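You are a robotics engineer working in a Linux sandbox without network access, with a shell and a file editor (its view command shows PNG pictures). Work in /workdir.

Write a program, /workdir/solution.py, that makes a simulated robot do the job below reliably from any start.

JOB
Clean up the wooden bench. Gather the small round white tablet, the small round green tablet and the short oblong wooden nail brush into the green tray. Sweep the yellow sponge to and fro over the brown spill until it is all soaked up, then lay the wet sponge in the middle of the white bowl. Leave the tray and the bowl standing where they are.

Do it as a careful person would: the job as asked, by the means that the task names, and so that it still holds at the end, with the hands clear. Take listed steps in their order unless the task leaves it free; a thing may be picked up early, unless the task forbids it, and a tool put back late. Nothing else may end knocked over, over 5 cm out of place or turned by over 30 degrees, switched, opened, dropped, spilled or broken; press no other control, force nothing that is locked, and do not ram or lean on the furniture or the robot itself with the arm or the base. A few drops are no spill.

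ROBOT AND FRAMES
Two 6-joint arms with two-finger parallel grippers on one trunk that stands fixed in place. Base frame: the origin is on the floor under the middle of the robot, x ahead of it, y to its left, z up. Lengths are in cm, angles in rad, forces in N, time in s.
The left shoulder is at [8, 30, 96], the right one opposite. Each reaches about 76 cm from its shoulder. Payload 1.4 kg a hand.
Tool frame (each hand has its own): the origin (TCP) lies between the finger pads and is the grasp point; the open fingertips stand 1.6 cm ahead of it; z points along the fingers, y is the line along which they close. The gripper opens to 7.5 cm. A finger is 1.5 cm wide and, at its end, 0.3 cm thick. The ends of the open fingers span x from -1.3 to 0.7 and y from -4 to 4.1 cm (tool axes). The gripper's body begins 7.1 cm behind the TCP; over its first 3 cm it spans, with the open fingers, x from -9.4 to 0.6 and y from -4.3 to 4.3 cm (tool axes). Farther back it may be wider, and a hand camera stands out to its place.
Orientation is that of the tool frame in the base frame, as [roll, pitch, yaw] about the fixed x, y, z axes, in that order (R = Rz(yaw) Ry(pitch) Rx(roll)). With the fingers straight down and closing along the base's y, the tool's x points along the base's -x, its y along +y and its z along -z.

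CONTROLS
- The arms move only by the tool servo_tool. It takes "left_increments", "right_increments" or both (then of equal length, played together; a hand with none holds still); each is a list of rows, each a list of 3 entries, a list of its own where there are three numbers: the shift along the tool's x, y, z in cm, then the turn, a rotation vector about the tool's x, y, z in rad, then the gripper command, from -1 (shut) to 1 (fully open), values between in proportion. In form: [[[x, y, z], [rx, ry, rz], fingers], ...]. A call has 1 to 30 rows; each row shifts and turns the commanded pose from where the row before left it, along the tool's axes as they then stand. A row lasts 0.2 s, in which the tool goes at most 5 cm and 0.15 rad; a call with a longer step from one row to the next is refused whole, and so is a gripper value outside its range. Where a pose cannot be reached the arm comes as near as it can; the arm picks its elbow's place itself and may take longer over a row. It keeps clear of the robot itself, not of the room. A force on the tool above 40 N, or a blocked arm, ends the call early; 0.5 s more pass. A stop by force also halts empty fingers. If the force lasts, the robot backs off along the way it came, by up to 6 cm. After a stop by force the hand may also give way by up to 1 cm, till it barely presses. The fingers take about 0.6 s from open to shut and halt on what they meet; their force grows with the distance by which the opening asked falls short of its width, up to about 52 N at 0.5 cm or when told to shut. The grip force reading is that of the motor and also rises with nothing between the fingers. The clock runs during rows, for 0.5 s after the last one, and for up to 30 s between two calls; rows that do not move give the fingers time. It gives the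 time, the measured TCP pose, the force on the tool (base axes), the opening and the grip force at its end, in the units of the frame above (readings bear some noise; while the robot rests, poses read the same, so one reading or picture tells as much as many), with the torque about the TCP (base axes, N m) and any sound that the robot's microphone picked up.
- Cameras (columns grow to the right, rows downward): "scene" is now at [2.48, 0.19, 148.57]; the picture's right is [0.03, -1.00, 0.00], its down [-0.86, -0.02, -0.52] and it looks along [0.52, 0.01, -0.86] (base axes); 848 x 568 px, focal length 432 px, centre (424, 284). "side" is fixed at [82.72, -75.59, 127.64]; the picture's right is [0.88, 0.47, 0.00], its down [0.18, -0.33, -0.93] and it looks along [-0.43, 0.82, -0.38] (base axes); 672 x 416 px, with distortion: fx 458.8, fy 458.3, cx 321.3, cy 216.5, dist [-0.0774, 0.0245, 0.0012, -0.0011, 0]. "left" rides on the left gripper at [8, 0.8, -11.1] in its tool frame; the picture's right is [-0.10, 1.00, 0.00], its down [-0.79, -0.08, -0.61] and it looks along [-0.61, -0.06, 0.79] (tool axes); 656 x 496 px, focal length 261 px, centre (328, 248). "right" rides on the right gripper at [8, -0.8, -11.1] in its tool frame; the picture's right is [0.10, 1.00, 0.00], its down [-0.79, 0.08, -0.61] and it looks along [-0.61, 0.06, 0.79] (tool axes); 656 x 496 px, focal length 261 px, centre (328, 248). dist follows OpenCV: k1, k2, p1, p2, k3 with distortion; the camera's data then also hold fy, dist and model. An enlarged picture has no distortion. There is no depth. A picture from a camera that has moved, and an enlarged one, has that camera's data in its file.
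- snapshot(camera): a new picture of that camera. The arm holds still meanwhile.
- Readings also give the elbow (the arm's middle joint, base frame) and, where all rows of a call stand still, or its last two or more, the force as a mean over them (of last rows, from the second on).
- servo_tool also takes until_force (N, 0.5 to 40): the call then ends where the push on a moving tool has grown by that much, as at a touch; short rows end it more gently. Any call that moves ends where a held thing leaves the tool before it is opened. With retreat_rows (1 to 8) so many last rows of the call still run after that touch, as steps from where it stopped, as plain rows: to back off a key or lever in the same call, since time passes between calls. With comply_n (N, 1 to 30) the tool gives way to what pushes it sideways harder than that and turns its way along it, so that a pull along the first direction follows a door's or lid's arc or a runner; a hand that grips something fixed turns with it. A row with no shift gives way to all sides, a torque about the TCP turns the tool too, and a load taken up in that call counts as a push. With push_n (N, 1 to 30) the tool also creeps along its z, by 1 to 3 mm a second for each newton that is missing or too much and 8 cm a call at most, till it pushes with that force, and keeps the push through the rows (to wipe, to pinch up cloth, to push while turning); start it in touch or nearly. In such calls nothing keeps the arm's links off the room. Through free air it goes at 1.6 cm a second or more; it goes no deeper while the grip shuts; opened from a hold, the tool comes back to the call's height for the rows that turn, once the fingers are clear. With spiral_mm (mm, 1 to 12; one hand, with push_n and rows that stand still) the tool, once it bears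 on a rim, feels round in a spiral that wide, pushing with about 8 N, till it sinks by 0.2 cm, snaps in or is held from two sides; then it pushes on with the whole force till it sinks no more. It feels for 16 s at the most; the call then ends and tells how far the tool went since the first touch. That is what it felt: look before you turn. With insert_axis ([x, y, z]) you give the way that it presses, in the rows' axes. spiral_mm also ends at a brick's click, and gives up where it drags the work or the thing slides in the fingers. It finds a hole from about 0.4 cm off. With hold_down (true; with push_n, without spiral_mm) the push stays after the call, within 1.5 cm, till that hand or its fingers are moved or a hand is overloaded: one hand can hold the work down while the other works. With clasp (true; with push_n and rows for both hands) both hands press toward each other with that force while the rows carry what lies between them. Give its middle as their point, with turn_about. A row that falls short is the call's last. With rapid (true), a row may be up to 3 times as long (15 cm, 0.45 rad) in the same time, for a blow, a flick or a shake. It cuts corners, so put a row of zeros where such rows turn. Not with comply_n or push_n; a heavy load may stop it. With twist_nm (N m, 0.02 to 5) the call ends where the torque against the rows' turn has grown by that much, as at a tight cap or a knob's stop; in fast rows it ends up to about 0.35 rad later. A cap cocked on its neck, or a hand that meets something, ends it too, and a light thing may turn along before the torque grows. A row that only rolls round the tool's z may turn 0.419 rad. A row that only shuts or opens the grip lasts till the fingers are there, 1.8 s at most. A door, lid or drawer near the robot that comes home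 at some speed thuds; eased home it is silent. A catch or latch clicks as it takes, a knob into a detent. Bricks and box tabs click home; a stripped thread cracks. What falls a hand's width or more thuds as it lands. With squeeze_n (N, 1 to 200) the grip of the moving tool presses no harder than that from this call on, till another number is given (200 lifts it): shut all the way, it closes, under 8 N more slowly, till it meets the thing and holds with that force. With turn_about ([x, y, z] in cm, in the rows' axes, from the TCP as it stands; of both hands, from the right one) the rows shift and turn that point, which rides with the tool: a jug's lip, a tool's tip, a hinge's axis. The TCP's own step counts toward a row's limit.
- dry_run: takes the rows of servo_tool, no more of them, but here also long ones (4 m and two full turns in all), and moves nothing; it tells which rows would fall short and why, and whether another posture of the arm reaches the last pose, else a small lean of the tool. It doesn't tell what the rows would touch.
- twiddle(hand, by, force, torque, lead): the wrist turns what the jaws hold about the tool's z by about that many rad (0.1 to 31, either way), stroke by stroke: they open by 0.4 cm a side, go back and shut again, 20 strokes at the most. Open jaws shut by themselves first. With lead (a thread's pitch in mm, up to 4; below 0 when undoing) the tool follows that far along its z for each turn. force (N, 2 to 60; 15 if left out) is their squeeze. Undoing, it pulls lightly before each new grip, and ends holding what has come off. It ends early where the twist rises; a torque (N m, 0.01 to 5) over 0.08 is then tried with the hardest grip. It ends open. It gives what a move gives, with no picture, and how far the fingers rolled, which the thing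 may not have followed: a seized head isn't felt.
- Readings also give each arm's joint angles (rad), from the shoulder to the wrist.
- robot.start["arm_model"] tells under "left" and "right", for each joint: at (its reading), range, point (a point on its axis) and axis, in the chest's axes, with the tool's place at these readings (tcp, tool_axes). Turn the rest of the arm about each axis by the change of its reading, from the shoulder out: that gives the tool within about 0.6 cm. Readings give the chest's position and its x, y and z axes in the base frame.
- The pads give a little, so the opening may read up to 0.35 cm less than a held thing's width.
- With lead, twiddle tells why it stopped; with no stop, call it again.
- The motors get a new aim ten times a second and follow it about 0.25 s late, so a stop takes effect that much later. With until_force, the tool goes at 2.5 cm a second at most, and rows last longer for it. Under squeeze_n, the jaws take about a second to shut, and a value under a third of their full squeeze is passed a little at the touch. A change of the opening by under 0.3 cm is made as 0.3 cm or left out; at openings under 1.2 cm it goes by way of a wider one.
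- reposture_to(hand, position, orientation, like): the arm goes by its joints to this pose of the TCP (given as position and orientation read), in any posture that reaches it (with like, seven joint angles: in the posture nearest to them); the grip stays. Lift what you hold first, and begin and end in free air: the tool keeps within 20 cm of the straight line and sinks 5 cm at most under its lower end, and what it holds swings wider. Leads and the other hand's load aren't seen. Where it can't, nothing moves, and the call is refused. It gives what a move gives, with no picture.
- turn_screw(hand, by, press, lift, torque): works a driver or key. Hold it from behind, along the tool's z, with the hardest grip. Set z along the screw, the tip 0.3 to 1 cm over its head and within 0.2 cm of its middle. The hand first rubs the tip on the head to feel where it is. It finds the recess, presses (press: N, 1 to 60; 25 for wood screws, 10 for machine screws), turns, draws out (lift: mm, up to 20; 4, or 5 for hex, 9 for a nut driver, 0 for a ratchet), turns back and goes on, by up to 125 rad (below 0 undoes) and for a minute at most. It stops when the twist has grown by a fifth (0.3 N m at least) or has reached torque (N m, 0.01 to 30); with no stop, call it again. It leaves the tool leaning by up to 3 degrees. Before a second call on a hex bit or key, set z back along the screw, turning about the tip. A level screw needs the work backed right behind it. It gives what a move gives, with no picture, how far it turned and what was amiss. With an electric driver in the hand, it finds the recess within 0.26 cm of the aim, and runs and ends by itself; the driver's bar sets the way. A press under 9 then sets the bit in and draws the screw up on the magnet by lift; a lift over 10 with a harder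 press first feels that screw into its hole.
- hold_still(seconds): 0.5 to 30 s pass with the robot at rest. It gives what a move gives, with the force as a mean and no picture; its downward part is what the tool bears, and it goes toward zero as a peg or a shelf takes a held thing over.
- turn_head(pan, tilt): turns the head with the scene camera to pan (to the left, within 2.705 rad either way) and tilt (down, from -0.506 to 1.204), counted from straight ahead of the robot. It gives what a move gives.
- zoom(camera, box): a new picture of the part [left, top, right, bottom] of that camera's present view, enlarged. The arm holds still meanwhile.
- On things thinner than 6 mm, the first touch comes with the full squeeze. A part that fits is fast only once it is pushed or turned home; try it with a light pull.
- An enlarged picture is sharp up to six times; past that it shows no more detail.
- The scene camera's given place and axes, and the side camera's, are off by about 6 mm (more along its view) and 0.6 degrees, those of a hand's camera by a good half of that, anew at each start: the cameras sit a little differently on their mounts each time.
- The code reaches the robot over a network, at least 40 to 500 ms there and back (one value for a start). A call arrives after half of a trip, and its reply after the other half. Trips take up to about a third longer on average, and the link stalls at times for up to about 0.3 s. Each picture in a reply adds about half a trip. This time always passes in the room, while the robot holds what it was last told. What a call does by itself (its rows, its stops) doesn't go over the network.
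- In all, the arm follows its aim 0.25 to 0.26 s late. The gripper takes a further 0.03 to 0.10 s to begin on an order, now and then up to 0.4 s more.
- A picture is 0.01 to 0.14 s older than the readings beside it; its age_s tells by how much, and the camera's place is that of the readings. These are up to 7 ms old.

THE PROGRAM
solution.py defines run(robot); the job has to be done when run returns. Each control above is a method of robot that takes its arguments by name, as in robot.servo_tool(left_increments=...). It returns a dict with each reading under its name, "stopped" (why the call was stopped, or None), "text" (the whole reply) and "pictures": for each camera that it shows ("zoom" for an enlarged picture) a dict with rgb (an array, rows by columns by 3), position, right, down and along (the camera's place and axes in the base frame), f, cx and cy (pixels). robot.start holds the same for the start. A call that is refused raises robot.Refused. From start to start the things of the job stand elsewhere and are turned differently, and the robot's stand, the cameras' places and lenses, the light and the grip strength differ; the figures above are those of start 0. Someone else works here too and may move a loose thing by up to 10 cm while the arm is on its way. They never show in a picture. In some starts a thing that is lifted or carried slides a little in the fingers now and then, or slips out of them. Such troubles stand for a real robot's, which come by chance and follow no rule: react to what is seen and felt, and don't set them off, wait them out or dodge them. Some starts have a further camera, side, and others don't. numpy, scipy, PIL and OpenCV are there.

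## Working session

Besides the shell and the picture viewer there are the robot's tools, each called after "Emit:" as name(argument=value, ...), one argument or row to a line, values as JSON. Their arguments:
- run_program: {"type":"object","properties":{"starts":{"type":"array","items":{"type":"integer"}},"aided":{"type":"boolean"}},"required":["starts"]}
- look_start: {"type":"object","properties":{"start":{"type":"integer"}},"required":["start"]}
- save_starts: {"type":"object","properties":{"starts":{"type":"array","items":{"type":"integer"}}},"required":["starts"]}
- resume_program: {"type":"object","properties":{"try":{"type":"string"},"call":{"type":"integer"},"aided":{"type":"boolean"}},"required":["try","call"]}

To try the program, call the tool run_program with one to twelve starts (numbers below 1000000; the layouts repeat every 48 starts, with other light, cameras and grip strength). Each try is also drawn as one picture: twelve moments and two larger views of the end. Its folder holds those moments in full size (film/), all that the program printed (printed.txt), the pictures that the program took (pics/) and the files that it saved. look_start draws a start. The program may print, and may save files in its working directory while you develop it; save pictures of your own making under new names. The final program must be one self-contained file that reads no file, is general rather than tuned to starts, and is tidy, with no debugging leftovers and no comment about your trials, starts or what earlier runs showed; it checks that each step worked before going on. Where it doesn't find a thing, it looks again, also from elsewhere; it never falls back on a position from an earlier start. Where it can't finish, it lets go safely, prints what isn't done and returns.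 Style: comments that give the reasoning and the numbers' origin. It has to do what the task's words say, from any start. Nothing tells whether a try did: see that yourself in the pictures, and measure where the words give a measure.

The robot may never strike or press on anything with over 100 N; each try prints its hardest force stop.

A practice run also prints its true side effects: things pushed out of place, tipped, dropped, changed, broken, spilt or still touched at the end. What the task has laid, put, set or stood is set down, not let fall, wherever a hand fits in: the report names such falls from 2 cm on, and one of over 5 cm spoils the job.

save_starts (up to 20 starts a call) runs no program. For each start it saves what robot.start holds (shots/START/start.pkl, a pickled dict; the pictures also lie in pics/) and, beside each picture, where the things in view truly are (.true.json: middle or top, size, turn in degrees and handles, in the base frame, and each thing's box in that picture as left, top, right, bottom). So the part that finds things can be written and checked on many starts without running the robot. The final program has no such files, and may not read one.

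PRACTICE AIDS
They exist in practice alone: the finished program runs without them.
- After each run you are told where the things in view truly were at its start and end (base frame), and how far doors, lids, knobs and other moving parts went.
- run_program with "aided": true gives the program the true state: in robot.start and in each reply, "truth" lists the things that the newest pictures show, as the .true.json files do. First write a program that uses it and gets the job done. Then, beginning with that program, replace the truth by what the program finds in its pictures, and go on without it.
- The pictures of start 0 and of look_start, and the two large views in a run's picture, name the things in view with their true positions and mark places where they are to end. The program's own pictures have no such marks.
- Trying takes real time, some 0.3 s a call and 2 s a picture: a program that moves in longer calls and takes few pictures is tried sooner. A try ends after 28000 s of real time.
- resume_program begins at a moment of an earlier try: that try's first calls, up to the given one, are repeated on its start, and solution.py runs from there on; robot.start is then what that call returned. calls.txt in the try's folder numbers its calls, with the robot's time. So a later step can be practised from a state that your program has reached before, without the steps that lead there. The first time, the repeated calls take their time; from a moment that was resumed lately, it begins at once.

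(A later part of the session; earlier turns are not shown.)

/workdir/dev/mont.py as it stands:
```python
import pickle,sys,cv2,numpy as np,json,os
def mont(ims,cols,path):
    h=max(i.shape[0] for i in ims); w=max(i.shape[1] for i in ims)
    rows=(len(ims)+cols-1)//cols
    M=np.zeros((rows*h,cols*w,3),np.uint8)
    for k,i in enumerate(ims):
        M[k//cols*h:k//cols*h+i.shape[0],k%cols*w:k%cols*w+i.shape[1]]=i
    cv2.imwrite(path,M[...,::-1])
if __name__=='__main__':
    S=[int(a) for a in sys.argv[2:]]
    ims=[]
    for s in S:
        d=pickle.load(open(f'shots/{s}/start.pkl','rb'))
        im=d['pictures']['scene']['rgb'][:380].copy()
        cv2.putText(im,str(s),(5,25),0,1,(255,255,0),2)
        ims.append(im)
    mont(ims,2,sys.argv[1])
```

Emit:
run_program(
  starts=[105,111,99,101,102,103],
  aided=true,
)

```text
start 105: the program ran to its end; ended at 310 s after 188 calls; force stops 0; side effects: none; picture: runs/015_start105/film.png
truly, at the start (base frame, cm): descaling tablet middle [43.7, -6.3, 86.6], turned -30.0 degrees; peg tray top [54.7, 26.6, 86.4], turned 86.0 degrees; toilet tablet middle [65.1, 5.5, 86.6], turned 121.0 degrees; nail brush middle [49.2, 4.8, 87.7], turned -30.0 degrees; cleaning sponge middle [57.0, -20.0, 87.7]; manicure bowl top [45.6, -35.6, 86.4], turned -105.0 degrees; manicure bowl middle [45.6, -35.6, 88.3], turned -105.0 degrees; peg tray middle [54.7, 26.6, 89.0], turned 86.0 degrees; right bench top drawer middle [58.8, -18.0, 73.6], slid to 0.0 (shut 0.0, open 34.3); right bench second drawer middle [58.7, -18.0, 59.3], slid to 0.0 (shut 0.0, open 34.3); bench cupboard right door middle [41.9, 27.1, 45.8], turned to 0.0 degrees (shut 0.0, open 100.0); wax spatula middle [75.0, 23.5, 86.1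], turned -94.0 degrees
truly, at the end (base frame, cm): descaling tablet middle [55.5, 32.6, 87.0], turned 16.0 degrees; peg tray top [55.0, 26.5, 86.4], turned 86.0 degrees; toilet tablet middle [54.9, 20.6, 87.0], turned 126.0 degrees; nail brush middle [55.1, 26.8, 88.1], turned -4.0 degrees; cleaning sponge middle [45.5, -35.7, 88.7]; manicure bowl top [45.6, -35.6, 86.4], turned -105.0 degrees; manicure bowl middle [45.6, -35.6, 88.3], turned -105.0 degrees
truly, parts that move: right bench top drawer slides from 0 (shut) to 343 (open) mm: 0 at the start, 0 to 0 on the way, 0 at the end; right bench second drawer slides from 0 (shut) to 343 (open) mm: 0 at the start, 0 to 0 on the way, 0 at the end; bench cupboard right door turns from 0 (shut) to 100 (open) degrees: 0 at the start, 0 to 0 on the way, 0 at the end; wax warmer dial turns from 0 (shut) to 180 (open) degrees: 0 at the start, 0 to 0 on the way, 0 at the end; brush washer button button slides from 0 (shut) to 3 (open) mm: -0 at the start, -0 to -0 on the way, -0 at the end
turns 1 into tray 0

start 111: the program ran to its end; ended at 328 s after 182 calls; force stops 0; side effects: none; picture: runs/015_start111/film.png
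truly, at the start (base frame, cm): descaling tablet middle [46.9, 12.1, 86.6], turned -14.0 degrees; peg tray top [50.2, 38.6, 86.4], turned -79.0 degrees; toilet tablet middle [63.5, -5.4, 86.6], turned 119.0 degrees; nail brush middle [43.9, 4.1, 87.7], turned 136.0 degrees; cleaning sponge middle [57.0, -20.0, 87.7]; manicure bowl top [55.2, -35.7, 86.4], turned -117.0 degrees; manicure bowl middle [55.2, -35.7, 88.3], turned -117.0 degrees; peg tray middle [50.2, 38.6, 89.0], turned -79.0 degrees; right bench top drawer middle [58.8, -18.0, 73.6], slid to 0.0 (shut 0.0, open 34.3); right bench second drawer middle [58.7, -18.0, 59.3], slid to 0.0 (shut 0.0, open 34.3); curd soap bar middle [79.5, -32.0, 87.3], turned -86.0 degrees; face cloth middle [78.3, -9.2, 86.3], its own corners [[67.6, 0.5, 86.5], [68.4, -19.2, 86.3], [88.3, -18.5, 86.3], [87.5, 1.2, 86.4]], 100% lying open; bench cupboard right door middle [41.9, 27.1, 45.8], turned to 0.0 degrees (shut 0.0, open 100.0); wax spatula middle [75.0, 23.5, 86.1], turned -94.0 degrees
truly, at the end (base frame, cm): descaling tablet middle [51.5, 32.6, 87.0], turned 20.0 degrees; peg tray top [50.2, 38.6, 86.4], turned -79.0 degrees; toilet tablet middle [49.4, 44.8, 87.0], turned 174.0 degrees; nail brush middle [50.8, 38.8, 88.1], turned -164.0 degrees; cleaning sponge middle [55.3, -35.6, 88.7]; manicure bowl top [55.2, -35.7, 86.4], turned -117.0 degrees; peg tray middle [50.2, 38.6, 89.0], turned -79.0 degrees; manicure bowl middle [55.2, -35.7, 88.3], turned -117.0 degrees
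truly, parts that move: right bench top drawer slides from 0 (shut) to 343 (open) mm: 0 at the start, 0 to 0 on the way, 0 at the end; right bench second drawer slides from 0 (shut) to 343 (open) mm: 0 at the start, 0 to 0 on the way, 0 at the end; bench cupboard right door turns from 0 (shut) to 100 (open) degrees: 0 at the start, 0 to 0 on the way, 0 at the end; wax warmer dial turns from 0 (shut) to 180 (open) degrees: 0 at the start, 0 to 0 on the way, 0 at the end
turns 1 into tray 0
trouble the nail brush is not where it was

start 99: the program ran to its end; ended at 395 s after 243 calls; force stops 0; side effects: none; picture: runs/015_start99/film.png
truly, at the start (base frame, cm): descaling tablet middle [42.2, -2.8, 86.6], turned 3.0 degrees; peg tray top [45.3, 34.5, 86.4], turned 166.0 degrees; toilet tablet middle [46.0, 16.6, 86.6], turned -137.0 degrees; nail brush middle [55.1, 8.9, 87.7], turned -143.0 degrees; cleaning sponge middle [52.0, -20.0, 87.7]; manicure bowl top [47.4, -35.5, 86.4], turned 108.0 degrees; peg tray middle [45.3, 34.5, 89.0], turned 166.0 degrees; manicure bowl middle [47.4, -35.5, 88.3], turned 108.0 degrees; wax spatula middle [70.0, 23.5, 86.1], turned -94.0 degrees; rinsing beaker middle [71.0, 38.0, 91.0], turned -90.0 degrees; blush brush middle [73.9, 15.6, 87.4], turned -85.0 degrees; wax pot middle [79.2, 34.4, 89.8], turned -110.0 degrees; measuring jug middle [69.6, 52.3, 92.0], turned -80.0 degrees; right bench top drawer middle [53.8, -18.0, 73.6], slid to 0.0 (shut 0.0, open 34.3); powder brush middle [74.0, 7.4, 87.4], turned -85.0 degrees; battery middle [75.0, 56.9, 88.5], turned -90.0 degrees
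truly, at the end (base frame, cm): descaling tablet middle [38.2, 35.5, 87.0], turned 57.0 degrees; peg tray top [45.3, 34.5, 86.4], turned 166.0 degrees; toilet tablet middle [39.4, 40.1, 87.0], turned -147.0 degrees; nail brush middle [45.5, 33.9, 88.1], turned -136.0 degrees; cleaning sponge middle [47.3, -35.7, 88.8]; manicure bowl top [47.4, -35.5, 86.4], turned 108.0 degrees; peg tray middle [45.3, 34.5, 89.0], turned 166.0 degrees; manicure bowl middle [47.4, -35.5, 88.3], turned 108.0 degrees
truly, parts that move: right bench top drawer slides from 0 (shut) to 343 (open) mm: 0 at the start, 0 to 0 on the way, 0 at the end; right bench second drawer slides from 0 (shut) to 343 (open) mm: 0 at the start, 0 to 0 on the way, 0 at the end; brush washer button button slides from 0 (shut) to 3 (open) mm: -0 at the start, -0 to -0 on the way, -0 at the end; bench cupboard right door turns from 0 (shut) to 100 (open) degrees: 0 at the start, 0 to 0 on the way, 0 at the end; wax warmer dial turns from 0 (shut) to 180 (open) degrees: 0 at the start, 0 to 0 on the way, 0 at the end; hair dryer slide switch slides from 0 (shut) to 24 (open) mm: 0 at the start, 0 to 0 on the way, 0 at the end
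turns 2 into tray 1

start 101: the program ran to its end; ended at 442 s after 280 calls; force stops 0; side effects: none; picture: runs/015_start101/film.png
truly, at the start (base frame, cm): descaling tablet middle [43.8, -11.8, 86.6], turned -27.0 degrees; peg tray top [50.9, 28.7, 86.4], turned -128.0 degrees; toilet tablet middle [61.9, 2.4, 86.6], turned -134.0 degrees; nail brush middle [48.6, 4.1, 87.7], turned -8.0 degrees; cleaning sponge middle [57.0, -20.0, 87.7]; manicure bowl top [61.6, -35.4, 86.4], turned 91.0 degrees; peg tray middle [50.9, 28.7, 89.0], turned -128.0 degrees; manicure bowl middle [61.6, -35.4, 88.3], turned 91.0 degrees; wax spatula middle [75.0, 23.5, 86.1], turned -94.0 degrees; right bench top drawer middle [58.8, -18.0, 73.6], slid to 0.0 (shut 0.0, open 34.3); rinsing beaker middle [76.0, 38.0, 91.0], turned -90.0 degrees; blush brush middle [78.9, 15.6, 87.4], turned -85.0 degrees; measuring jug middle [74.6, 52.3, 92.0], turned -80.0 degrees; wax pot middle [84.2, 34.4, 89.8], turned -110.0 degrees; powder brush middle [79.0, 7.4, 87.4], turned -85.0 degrees; right bench second drawer middle [58.7, -18.0, 59.3], slid to 0.0 (shut 0.0, open 34.3)
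truly, at the end (base frame, cm): descaling tablet middle [55.0, 33.1, 87.0], turned 23.0 degrees; peg tray top [51.1, 28.7, 86.4], turned -128.0 degrees; toilet tablet middle [47.4, 23.9, 87.0], turned -119.0 degrees; nail brush middle [51.1, 28.4, 88.1], turned -12.0 degrees; cleaning sponge middle [62.2, -35.3, 89.0]; manicure bowl top [61.8, -35.4, 86.4], turned 92.0 degrees; peg tray middle [51.1, 28.7, 89.0], turned -128.0 degrees
truly, parts that move: right bench top drawer slides from 0 (shut) to 343 (open) mm: 0 at the start, 0 to 0 on the way, 0 at the end; right bench second drawer slides from 0 (shut) to 343 (open) mm: 0 at the start, 0 to 0 on the way, 0 at the end; wax warmer dial turns from 0 (shut) to 180 (open) degrees: 0 at the start, 0 to 0 on the way, 0 at the end; brush washer button button slides from 0 (shut) to 3 (open) mm: -0 at the start, -0 to -0 on the way, -0 at the end; bench cupboard right door turns from 0 (shut) to 100 (open) degrees: 0 at the start, 0 to 0 on the way, 0 at the end
turns 2 into tray 0
Starting over, as the nail brush is not in the fingers.

start 102: the program ran to its end; ended at 496 s after 241 calls; force stops 0; side effects: nail brush tipped; picture: runs/015_start102/film.png
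truly, at the start (base frame, cm): descaling tablet middle [41.9, -5.0, 86.6], turned 117.0 degrees; peg tray top [51.0, 22.2, 86.4], turned 165.0 degrees; toilet tablet middle [61.9, -1.9, 86.6], turned 147.0 degrees; nail brush middle [47.1, 3.2, 87.7], turned 20.0 degrees; cleaning sponge middle [57.0, -20.0, 87.7]; manicure bowl top [49.4, -35.7, 86.4], turned 156.0 degrees; manicure bowl middle [49.4, -35.7, 88.3], turned 156.0 degrees; peg tray middle [51.0, 22.2, 89.0], turned 165.0 degrees; right bench top drawer middle [58.8, -18.0, 73.6], slid to 0.0 (shut 0.0, open 34.3); right bench second drawer middle [58.7, -18.0, 59.3], slid to 0.0 (shut 0.0, open 34.3); bench cupboard right door middle [41.9, 27.1, 45.8], turned to 0.0 degrees (shut 0.0, open 100.0)
truly, at the end (base frame, cm): descaling tablet middle [44.9, 26.0, 87.0], turned 143.0 degrees; peg tray top [49.9, 23.7, 86.4], turned 160.0 degrees; toilet tablet middle [57.1, 21.1, 87.0], turned 159.0 degrees; nail brush middle [61.9, 4.8, 87.7], turned -52.0 degrees; cleaning sponge middle [49.5, -35.7, 88.9]; manicure bowl top [49.4, -35.7, 86.4], turned 156.0 degrees; manicure bowl middle [49.4, -35.7, 88.3], turned 156.0 degrees; peg tray middle [49.9, 23.7, 89.0], turned 160.0 degrees
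truly, parts that move: right bench top drawer slides from 0 (shut) to 343 (open) mm: 0 at the start, 0 to 0 on the way, 0 at the end; right bench second drawer slides from 0 (shut) to 343 (open) mm: 0 at the start, 0 to 0 on the way, 0 at the end; bench cupboard right door turns from 0 (shut) to 100 (open) degrees: 0 at the start, 0 to 0 on the way, 0 at the end; wax warmer dial turns from 0 (shut) to 180 (open) degrees: 0 at the start, 0 to 0 on the way, 0 at the end; brush washer button button slides from 0 (shut) to 3 (open) mm: -0 at the start, -0 to -0 on the way, -0 at the end; hair dryer slide switch slides from 0 (shut) to 24 (open) mm: 0 at the start, 0 to 0 on the way, 0 at the end
turns 1 into tray 1
Starting over, as something is under the left hand.
Starting over, as the nail brush is not where it was.
Starting over, as the nail brush is not where it was.
Starting over, as the nail brush is not where it was.
Starting over, as the nail brush is not where it was.
Starting over, as the nail brush is not where it was.
Not done: the nail brush is not in the tray, or is overturned.

start 103: the program ran to its end; ended at 418 s after 223 calls; force stops 0; side effects: none; picture: runs/015_start103/film.png
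truly, at the start (base frame, cm): descaling tablet middle [37.1, -3.1, 86.6], turned -143.0 degrees; toilet tablet middle [38.1, 7.1, 86.6], turned -172.0 degrees; nail brush middle [52.4, 0.1, 87.7], turned -9.0 degrees; cleaning sponge middle [52.0, -20.0, 87.7]; manicure bowl top [50.2, -35.5, 86.4], turned -90.0 degrees; peg tray middle [45.8, 39.5, 89.0], turned 126.0 degrees; manicure bowl middle [50.2, -35.5, 88.3], turned -90.0 degrees; right bench top drawer middle [53.8, -18.0, 73.6], slid to 0.0 (shut 0.0, open 34.3); right bench second drawer middle [53.7, -18.0, 59.3], slid to 0.0 (shut 0.0, open 34.3); wax spatula middle [70.0, 23.5, 86.1], turned -94.0 degrees; rinsing beaker middle [71.0, 38.0, 91.0], turned -90.0 degrees; bench cupboard right door middle [36.9, 27.1, 45.8], turned to 0.0 degrees (shut 0.0, open 100.0); curd soap bar middle [74.5, -32.0, 87.3], turned -86.0 degrees; blush brush middle [73.9, 15.6, 87.4], turned -85.0 degrees
truly, at the end (base frame, cm): descaling tablet middle [42.9, 45.3, 87.0], turned -80.0 degrees; peg tray top [45.8, 39.5, 86.4], turned 126.0 degrees; toilet tablet middle [49.5, 35.1, 87.0], turned -108.0 degrees; nail brush middle [42.3, 39.4, 88.1], turned 138.0 degrees; cleaning sponge middle [50.2, -35.5, 88.8]; manicure bowl top [50.2, -35.5, 86.4], turned -90.0 degrees; peg tray middle [45.8, 39.5, 89.0], turned 126.0 degrees; manicure bowl middle [50.2, -35.5, 88.3], turned -90.0 degrees
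truly, parts that move: right bench top drawer slides from 0 (shut) to 343 (open) mm: 0 at the start, 0 to 0 on the way, 0 at the end; right bench second drawer slides from 0 (shut) to 343 (open) mm: 0 at the start, 0 to 0 on the way, 0 at the end; bench cupboard right door turns from 0 (shut) to 100 (open) degrees: 0 at the start, 0 to 0 on the way, 0 at the end; brush washer button button slides from 0 (shut) to 3 (open) mm: -0 at the start, -0 to -0 on the way, -0 at the end; wax warmer dial turns from 0 (shut) to 180 (open) degrees: 0 at the start, 0 to 0 on the way, 0 at the end; hair dryer slide switch slides from 0 (shut) to 24 (open) mm: 0 at the start, 0 to 0 on the way, 0 at the end
turns 2 into tray 0
Starting over, as the nail brush is not where it was.
```

```bash
cd /workdir && grep -v "^    \|^   [a-z]" runs/015_start102/log.txt | cut -c1-170 | sed -n 1,140p; grep -n "nail" runs/015_start102/log.txt | grep -v find | tail -12; ls runs/015_start102/pics/*.png | xargs -n1 basename | tr '\n' ' '
```

```text
PRINT turns 1 into tray 1
survey -> None 
pick left nail [47.59  2.82 86.  ] yaw 20 m 0.79 plan[47.59  2.82 87.9 ] [20.28 15.    0.  ] cost 0.33
  find nail brush hand -> nail [47.08  3.36 86.25] yaw 21 m 0.83
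  find white tablet hand -> white[42.13 -4.76 86.24] yaw -1 m 0.88
  find green tablet hand -> None
  find sponge hand -> spong[ 57.18 -18.9   85.97] yaw 11 m 0.87
  find nail brush hand -> nail [47.18  3.38 86.11] yaw 21 m 0.82
roll nail [47.18  3.38 86.11] yaw 21 m 0.82 BRISTLES [-0.37  0.93  0.  ]
carry plan[52.   2.  88.4] [ 94.7    6.3  -65.38] cost 10.55
set_down [51.71  2.39 88.4 ] axes[ 95.   6. -65.]
survey -> None 
gather nail brush []
pick left nail [49.33  1.87 86.  ] yaw 78 m 0.86 plan[49.33  1.87 87.9 ] [77.53 -2.5  -2.5 ] cost 0.50
  find nail brush hand -> nail [49.84  2.34 86.46] yaw 81 m 0.70 BRISTLES [ 0.99 -0.16 -0.  ]
  find white tablet hand -> white[42.41 -4.87 86.91] yaw 0 m 0.80
  find green tablet hand -> green[62.03 -1.24 85.75] yaw 1 m 0.87
  find sponge hand -> None
  find nail brush hand -> nail [50.1   2.39 86.31] yaw 81 m 0.59 BRISTLES [ 0.99 -0.15 -0.  ]
carry plan[52.   22.38 88.52] [45.    0.   -2.78] cost 0.17
  find tray head -> tray[51.54 22.03 86.  ] yaw 165 m 0.64
set_down [52.   22.38 88.52] axes[45. -0. -3.]
=========== JOB
survey -> None 
  find white tablet hand -> white[41.64 -4.52 86.22] yaw 3 m 0.87
  find green tablet hand -> green[61.88 -1.01 85.4 ] yaw -0 m 0.89
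  find nail brush hand -> None
  find sponge hand -> spong[ 56.42 -18.25  86.01] yaw 12 m 0.86
  find white tablet hand -> white[41.77 -4.6  86.14] yaw -3 m 0.86
  find white tablet hand -> white[41.91 -4.83 85.95] yaw -4 m 0.85
  find tray head -> tray[51.56 22.13 86.  ] yaw 165 m 0.58
survey -> None 
  find green tablet hand -> green[61.7  -1.94 85.85] yaw 2 m 0.86
  find nail brush hand -> None
  find sponge hand -> spong[ 57.12 -19.4   86.28] yaw 9 m 0.83
  find green tablet hand -> green[61.94 -2.03 85.72] yaw -6 m 0.84
  find green tablet hand -> green[62.13 -2.03 85.64] yaw -5 m 0.85
  find tray head -> tray[51.53 22.03 86.  ] yaw 165 m 0.64
survey -> None 
  find nail brush hand -> nail [51.96 22.45 86.16] yaw 44 m 0.65 BRISTLES [ 0.69 -0.72 -0.  ]
  find sponge hand -> None
  find nail brush hand -> nail [52.12 22.44 86.21] yaw 44 m 0.58 BRISTLES [ 0.69 -0.72 -0.  ]
survey -> None 
  find nail brush hand -> nail [44.7   5.5  86.02] yaw 144 m 0.63 BRISTLES [-0.59 -0.81  0.  ]
  find sponge hand -> spong[ 58.62 -19.52  86.04] yaw 101 m 0.63
  find nail brush hand -> nail [44.7   5.53 86.27] yaw 144 m 0.66 BRISTLES [-0.59 -0.81  0.  ]
survey -> None 
  find nail brush hand -> nail [60.37  5.89 86.08] yaw 130 m 0.42 BRISTLES [ 0.76  0.65 -0.  ]
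  find sponge hand -> spong[ 57.03 -18.97  86.38] yaw 9 m 0.85
PRINT Starting over, as something is under the left hand.
survey -> None 
  find nail brush hand -> None
PRINT Starting over, as the nail brush is not where it was.
survey -> None 
  find nail brush hand -> None
PRINT Starting over, as the nail brush is not where it was.
survey -> None 
  find nail brush hand -> None
PRINT Starting over, as the nail brush is not where it was.
survey -> None 
  find nail brush hand -> None
PRINT Starting over, as the nail brush is not where it was.
survey -> None 
  find nail brush hand -> None
PRINT Starting over, as the nail brush is not where it was.
survey -> None 
leftovers -> array(6736, 3) 
  find sponge hand -> spong[ 56.83 -19.85  87.37] yaw 9 m 0.87
  find nail brush hand -> nail [63.41  5.24 87.2 ] yaw 130 m 0.75 BRISTLES [ 0.76  0.65 -0.  ]
  find sponge hand -> spong[ 56.62 -19.78  87.24] yaw 8 m 0.87
leftovers -> [] 
  find bowl hand -> bowl[ 49.93 -35.98  86.37] yaw -3 m 0.72
survey -> None 
leftovers -> [] 
PRINT Not done: the nail brush is not in the tray, or is overturned.
226:PRINT Starting over, as the nail brush is not where it was.
236:   nail [61.99  4.52 86.  ] yaw 126 m 0.81 BRISTLES [ 0.81  0.59 -0.  ]
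243:PRINT Starting over, as the nail brush is not where it was.
253:   nail [61.95  4.56 86.  ] yaw 126 m 0.80 BRISTLES [ 0.81  0.58 -0.  ]
260:PRINT Starting over, as the nail brush is not where it was.
270:   nail [61.94  4.55 86.  ] yaw 126 m 0.81 BRISTLES [ 0.81  0.59 -0.  ]
277:PRINT Starting over, as the nail brush is not where it was.
287:   nail [61.98  4.51 86.  ] yaw 126 m 0.81 BRISTLES [ 0.81  0.59 -0.  ]
294:PRINT Starting over, as the nail brush is not where it was.
304:   nail [61.95  4.56 86.  ] yaw 126 m 0.79 BRISTLES [ 0.81  0.58 -0.  ]
339:   nail [62.   4.5 86. ] yaw 126 m 0.80 BRISTLES [ 0.81  0.59 -0.  ]
343:PRINT Not done: the nail brush is not in the tray, or is overturned.
000_left.png 000_right.png 000_scene.png 000_side.png 007_scene.png 010_left.png 012_left.png 040_scene.png 043_left.png 046_left.png 055_scene.png 069_scene.png 072_left.png 076_left.png 082_left.png 087_scene.png 100_scene.png 102_left.png 109_left.png 115_left.png 120_scene.png 132_scene.png 134_left.png 136_left.png 161_scene.png 163_left.png 166_left.png 190_scene.png 192_left.png 205_scene.png 207_left.png 210_scene.png 212_left.png 215_scene.png 217_left.png 220_scene.png 222_left.png 225_scene.png 227_left.png 230_scene.png 231_zoom.png 233_right.png 236_right.png 259_zoom.png 260_right.png 274_scene.png 275_zoom.png 
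```

View /workdir/runs/015_start102/film.png

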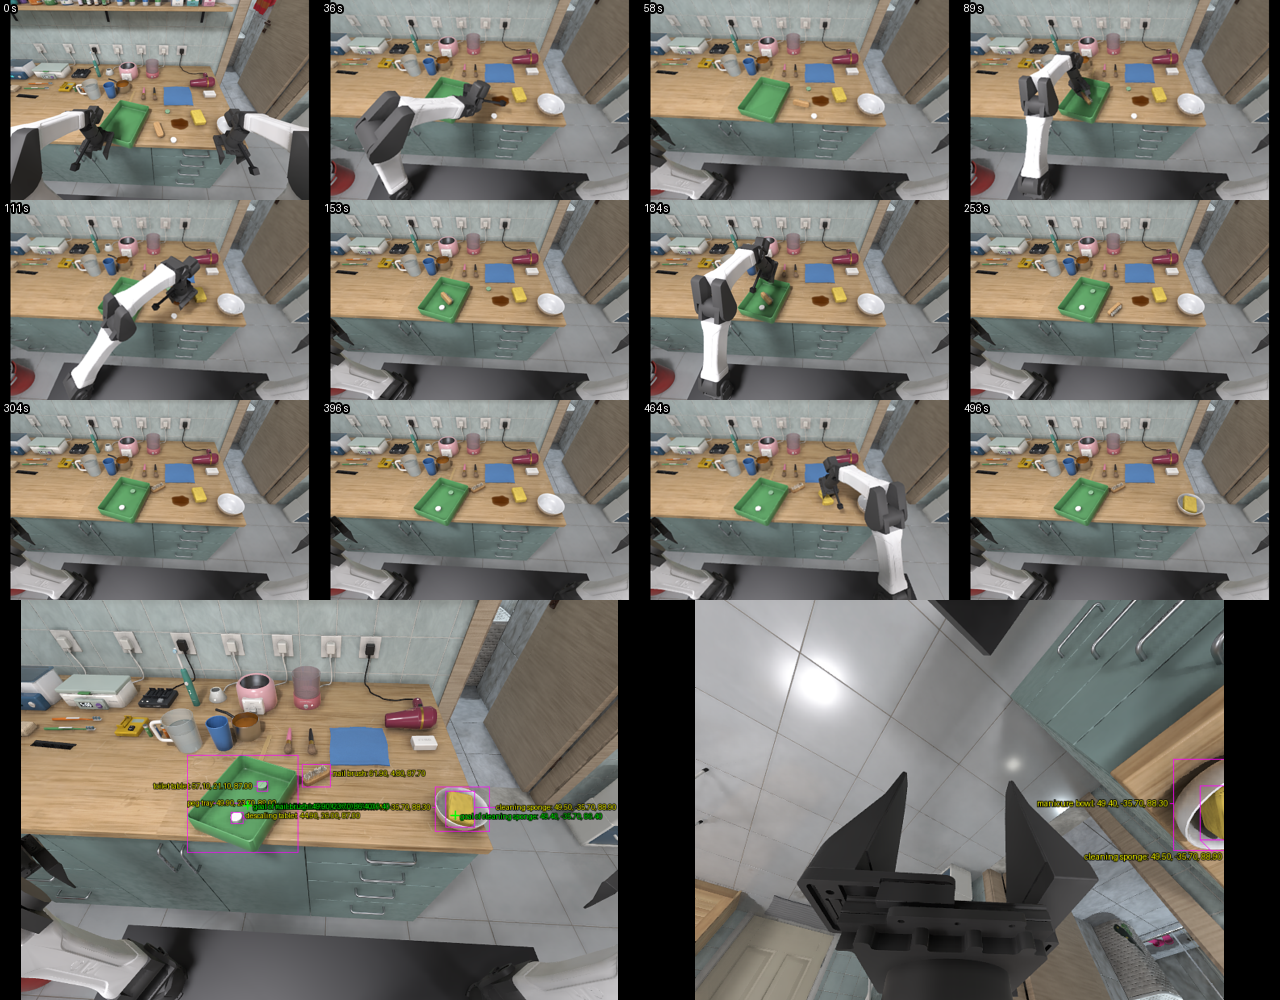

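```bash
cd /workdir && sed -n 128,243p runs/015_start102/log.txt | cut -c1-175 | grep -v "^   \(bowl\|white\|green\|spong\|spill\)"; python - <<'EOF'
import sys; sys.path.insert(0,'dev')
from mont import mont
import cv2
d='runs/015_start102/pics/'
mont([cv2.resize(cv2.imread(d+n+'.png')[...,::-1],(440,330)) for n in ('134_left','163_left','166_left','192_left','207_left','212_left')],3,'dev/a.png')
EOF
```

```text
    rise 95.30 -> None at [62.05 -1.99 95.92] lag [ 0.04  0.15 -0.18] ang [-30.  47.  -0.] w 2.97 t 181
    rise 94.51 -> None at [62.05 -1.99 95.92] lag [ 0.04  0.15 -0.18] ang [-30.  47.  -0.] w 2.97 t 181
    travel [58.26 20.1  95.8 ] axes[-15.  30.  -0.] 94.50 -> None at [58.32 20.06 95.29] lag [ 0.07 -0.04 -0.51] ang [-15.  29.  -0.] w 2.97 t 184
  find tray head -> tray[51.53 22.03 86.  ] yaw 165 m 0.64
    settle [58.26 20.1  95.29] axes[-15.  30.  -0.] -> None at [58.04 20.07 94.94] lag [-0.18 -0.05 -0.35] ang [-15.  29.  -0.] w 2.97 t 186
    settle [58.26 20.1  89.75] axes[-15.  30.  -0.] -> None at [58.37 20.18 90.01] lag [0.02 0.06 0.26] ang [-15.  30.  -0.] w 2.97 t 188
    touch_down 88.25 axes[-15.  30.  -0.] -> True at [58.46 20.16 87.33] lag [0.12 0.04 0.41] ang [-15.  31.  -0.] w 2.97 t 194
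    set_grip 4.30 -> None at [58.47 20.14 87.3 ] lag [0.13 0.02 0.38] ang [-15.  31.  -0.] w 4.26 t 196
    rise 95.00 -> None at [58.41 20.09 95.49] lag [ 0.06 -0.03 -0.31] ang [-15.  30.  -0.] w 4.26 t 198
    rise 95.00 -> None at [58.41 20.09 95.49] lag [ 0.06 -0.03 -0.31] ang [-15.  30.  -0.] w 4.26 t 198
    travel [18. 52. 97.] axes[60. -0.  0.] 95.00 -> None at [18.2  52.18 97.1 ] lag [0.2  0.18 0.1 ] ang [60.  0. -0.] w 4.26 t 202
survey -> None 
   tray[51.47 22.01 86.  ] yaw 164 m 0.76
   nail [52.97 22.57 86.4 ] yaw 43 m 0.89 BRISTLES [ 0.69 -0.73 -0.  ]
    set_grip 6.00 -> None at [18.2  52.18 97.1 ] lag [0.2  0.18 0.1 ] ang [60.  0. -0.] w 4.26 t 202
    rise 95.02 -> None at [18.2  52.18 97.1 ] lag [0.2  0.18 0.1 ] ang [60.  0. -0.] w 4.26 t 202
    travel [52.97 22.57 95.  ] axes[43.  7.  0.] 95.00 -> None at [52.92 22.55 95.39] lag [-0.04 -0.02  0.39] ang [44. 10. -4.] w 5.97 t 210
  find nail brush hand -> nail [51.96 22.45 86.16] yaw 44 m 0.65 BRISTLES [ 0.69 -0.72 -0.  ]
  find sponge hand -> None
    settle [51.96 22.45 91.76] axes[44.  7. -0.] -> None at [51.96 22.58 91.85] lag [-0.03  0.12  0.09] ang [44.  8. -0.] w 5.97 t 212
  find nail brush hand -> nail [52.12 22.44 86.21] yaw 44 m 0.58 BRISTLES [ 0.69 -0.72 -0.  ]
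    settle [52.12 22.44 91.81] axes[44.  7.  0.] -> None at [52.29 22.52 92.08] lag [-0.    0.28  0.27] ang [44.  8. -0.] w 5.97 t 216
    settle [52.12 22.44 88.11] axes[44.  7.  0.] -> None at [51.95 22.42 87.77] lag [-0.24  0.14 -0.96] ang [44.  7.  1.] w 5.97 t 219
    set_grip 0 -> None at [52.04 22.42 87.5 ] lag [-0.15  0.14 -0.62] ang [44.  7.  1.] w 3.36 t 223
    rise 96.40 -> None at [52.13 22.43 96.72] lag [-0.06  0.15 -0.82] ang [44. 11. -4.] w 3.36 t 226
    rise 94.77 -> None at [52.13 22.43 96.72] lag [-0.06  0.15 -0.82] ang [44. 11. -4.] w 3.36 t 226
    travel [48.   6.  96.9] axes[-53.   3.  66.] 94.50 -> None at [48.04  5.85 98.19] lag [ 0.03 -0.15 -0.21] ang [-53.   4.  64.] w 3.36 t 231
    settle [47.41  5.91 98.19] axes[-53.   3.  66.] -> None at [47.48  5.76 97.93] lag [ 0.09 -0.23 -0.26] ang [-53.   3.  65.] w 3.36 t 232
    settle [47.41  5.91 90.6 ] axes[-53.   3.  66.] -> None at [47.3   5.86 90.68] lag [-0.06 -0.16  0.08] ang [-53.   4.  65.] w 3.36 t 234
    touch_down 89.10 axes[-53.   3.  66.] -> True at [47.39  5.93 88.24] lag [ 0.03 -0.1   0.22] ang [-53.   4.  65.] w 3.36 t 239
    set_grip 4.90 -> None at [47.55  6.07 88.87] lag [0.19 0.04 0.85] ang [-53.   3.  67.] w 4.83 t 241
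    rise 95.00 -> None at [43.58  3.5  94.74] lag [-0.08  0.13 -1.06] ang [-53.   2.  66.] w 4.86 t 245
    rise 98.93 -> None at [43.57  3.36 99.73] lag [-0.1  -0.01 -0.25] ang [-53.   3.  66.] w 4.86 t 246
    travel [18. 52. 97.] axes[60. -0.  0.] 95.00 -> None at [17.95 52.02 96.84] lag [-0.05  0.02 -0.16] ang [60. -0.  0.] w 4.86 t 252
survey -> None 
   tray[51.47 22.01 86.  ] yaw 164 m 0.76
   nail [45.75  5.2  86.  ] yaw 141 m 0.81 BRISTLES [-0.63 -0.78  0.  ]
    set_grip 6.00 -> None at [17.95 52.02 96.84] lag [-0.05  0.02 -0.16] ang [60. -0.  0.] w 4.86 t 252
    rise 95.03 -> None at [17.95 52.02 96.84] lag [-0.05  0.02 -0.16] ang [60. -0.  0.] w 4.86 t 252
    travel [45.75  5.2  95.  ] axes[-39.   7.  -0.] 95.00 -> None at [45.76  5.25 95.33] lag [0.01 0.05 0.33] ang [-39.  10.   0.] w 5.94 t 260
  find nail brush hand -> nail [44.7   5.5  86.02] yaw 144 m 0.63 BRISTLES [-0.59 -0.81  0.  ]
  find sponge hand -> spong[ 58.62 -19.52  86.04] yaw 101 m 0.63
    settle [44.7   5.5  91.62] axes[-36.   7.   0.] -> None at [44.67  5.55 91.5 ] lag [ 0.04  0.19 -0.65] ang [-36.   7.  -0.] w 5.94 t 263
  find nail brush hand -> nail [44.7   5.53 86.27] yaw 144 m 0.66 BRISTLES [-0.59 -0.81  0.  ]
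    settle [44.7   5.53 91.87] axes[-36.   7.  -0.] -> None at [44.73  5.63 91.7 ] lag [ 0.05  0.2  -0.18] ang [-36.   7.   0.] w 5.94 t 265
    settle [44.7   5.53 88.17] axes[-36.   7.  -0.] -> None at [44.54  5.63 87.88] lag [-0.18  0.21 -0.89] ang [-36.   6.  -0.] w 5.94 t 269
    set_grip 0 -> None at [44.69  5.59 87.59] lag [-0.04  0.16 -0.59] ang [-36.   7.  -0.] w 3.36 t 273
    rise 96.40 -> None at [44.65  5.3  96.97] lag [-0.07 -0.13 -0.71] ang [-36.  11.   0.] w 3.36 t 276
    rise 94.52 -> None at [44.65  5.3  96.97] lag [-0.07 -0.13 -0.71] ang [-36.  11.   0.] w 3.36 t 276
    travel [58.   2.  96.9] axes[-62.   3.  65.] 94.50 -> None at [57.97  2.21 98.19] lag [-0.04  0.2  -0.2 ] ang [-63.   6.  65.] w 3.36 t 280
    settle [57.26  2.23 98.19] axes[-62.   3.  65.] -> None at [57.36  2.29 97.59] lag [ 0.08  0.17 -0.6 ] ang [-63.   3.  64.] w 3.36 t 281
    settle [57.26  2.23 90.6 ] axes[-62.   3.  65.] -> None at [57.29  2.2  90.58] lag [ 0.07  0.06 -0.02] ang [-63.   3.  64.] w 3.36 t 283
    touch_down 89.10 axes[-62.   3.  65.] -> True at [57.32  2.04 88.09] lag [ 0.09 -0.1   0.1 ] ang [-63.   3.  65.] w 3.36 t 288
    set_grip 4.90 -> None at [57.56  2.23 88.77] lag [0.34 0.09 0.77] ang [-62.   4.  66.] w 4.83 t 291
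    rise 95.00 -> None at [53.13  0.35 94.77] lag [-0.02  0.21 -1.34] ang [-63.   2.  64.] w 4.86 t 295
    rise 98.88 -> None at [53.13  0.46 99.54] lag [-0.02  0.32 -0.68] ang [-63.   4.  65.] w 4.86 t 296
    travel [18. 52. 97.] axes[60. -0.  0.] 95.00 -> None at [18.11 52.17 96.92] lag [ 0.11  0.17 -0.08] ang [60.  0.  0.] w 4.86 t 302
survey -> None 
   tray[51.48 22.02 86.  ] yaw 164 m 0.77
   nail [62.04  4.51 86.  ] yaw 126 m 0.80 BRISTLES [ 0.81  0.58 -0.  ]
    set_grip 6.00 -> None at [18.11 52.17 96.92] lag [ 0.11  0.17 -0.08] ang [60.  0.  0.] w 4.86 t 302
    rise 95.03 -> None at [18.11 52.17 96.92] lag [ 0.11  0.17 -0.08] ang [60.  0.  0.] w 4.86 t 302
    travel [62.04  0.51 95.  ] axes[-54.  38.   5.] 95.00 -> None at [61.99  0.63 95.48] lag [-0.06  0.12  0.18] ang [-57.  44.  10.] w 6.06 t 311
  find nail brush hand -> nail [60.37  5.89 86.08] yaw 130 m 0.42 BRISTLES [ 0.76  0.65 -0.  ]
  find sponge hand -> spong[ 57.03 -18.97  86.38] yaw 9 m 0.85
    settle [60.37  5.89 91.68] axes[-50.  38.   5.] -> None at [60.55  5.87 91.98] lag [ 0.05  0.07 -0.11] ang [-50.  38.   6.] w 6.06 t 319
PRINT Starting over, as something is under the left hand.
    rise 95.00 -> None at [58.77  6.62 95.05] lag [ 0.01  0.14 -0.75] ang [-50.  37.   5.] w 6.06 t 326
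    rise 95.00 -> None at [ 18.09 -51.89  97.06] lag [0.09 0.11 0.06] ang [-60.  -0.   0.] w 7.50 t 326
    rise 95.32 -> None at [58.77  6.62 95.05] lag [ 0.01  0.14 -0.75] ang [-50.  37.   5.] w 6.06 t 326
    travel [18. 52. 97.] axes[60. -0.  0.] 95.00 -> None at [18.12 52.16 96.86] lag [ 0.12  0.16 -0.14] ang [60. -0. -0.] w 6.06 t 331
survey -> None 
   tray[50.41 23.48 86.  ] yaw 160 m 0.77
   nail [61.97  4.57 86.  ] yaw 126 m 0.80 BRISTLES [ 0.81  0.59 -0.  ]
    set_grip 6.00 -> None at [18.12 52.16 96.86] lag [ 0.12  0.16 -0.14] ang [60. -0. -0.] w 6.06 t 331
    rise 95.02 -> None at [18.12 52.16 96.86] lag [ 0.12  0.16 -0.14] ang [60. -0. -0.] w 6.06 t 331
    travel [61.97  0.57 95.  ] axes[-54.  42.  -0.] 95.00 -> None at [61.9   0.86 95.52] lag [-0.07  0.29  0.52] ang [-56.  47.   4.] w 6.06 t 340
  find nail brush hand -> None
PRINT Starting over, as the nail brush is not where it was.
    rise 95.00 -> None at [61.9   0.86 95.52] lag [-0.07  0.29  0.52] ang [-56.  47.   4.] w 6.06 t 340
    rise 95.00 -> None at [ 18.09 -51.89  97.06] lag [0.09 0.11 0.06] ang [-60.  -0.   0.] w 7.50 t 340
    rise 95.19 -> None at [61.9   0.86 95.52] lag [-0.07  0.29  0.52] ang [-56.  47.   4.] w 6.06 t 340
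    travel [18. 52. 97.] axes[60. -0.  0.] 95.00 -> None at [18.28 52.15 96.96] lag [ 0.28  0.15 -0.04] ang [60.  0. -0.] w 6.06 t 347
survey -> None 
   tray[50.41 23.48 86.  ] yaw 160 m 0.77
   nail [61.99  4.52 86.  ] yaw 126 m 0.81 BRISTLES [ 0.81  0.59 -0.  ]
    set_grip 6.00 -> None at [18.28 52.15 96.96] lag [ 0.28  0.15 -0.04] ang [60.  0. -0.] w 6.06 t 347
    rise 95.03 -> None at [18.28 52.15 96.96] lag [ 0.28  0.15 -0.04] ang [60.  0. -0.] w 6.06 t 347
    travel [61.99  0.52 95.  ] axes[-54.  42.   0.] 95.00 -> None at [62.04  0.57 95.72] lag [0.06 0.04 0.72] ang [-56.  47.   4.] w 6.06 t 356
  find nail brush hand -> None
PRINT Starting over, as the nail brush is not where it was.
```

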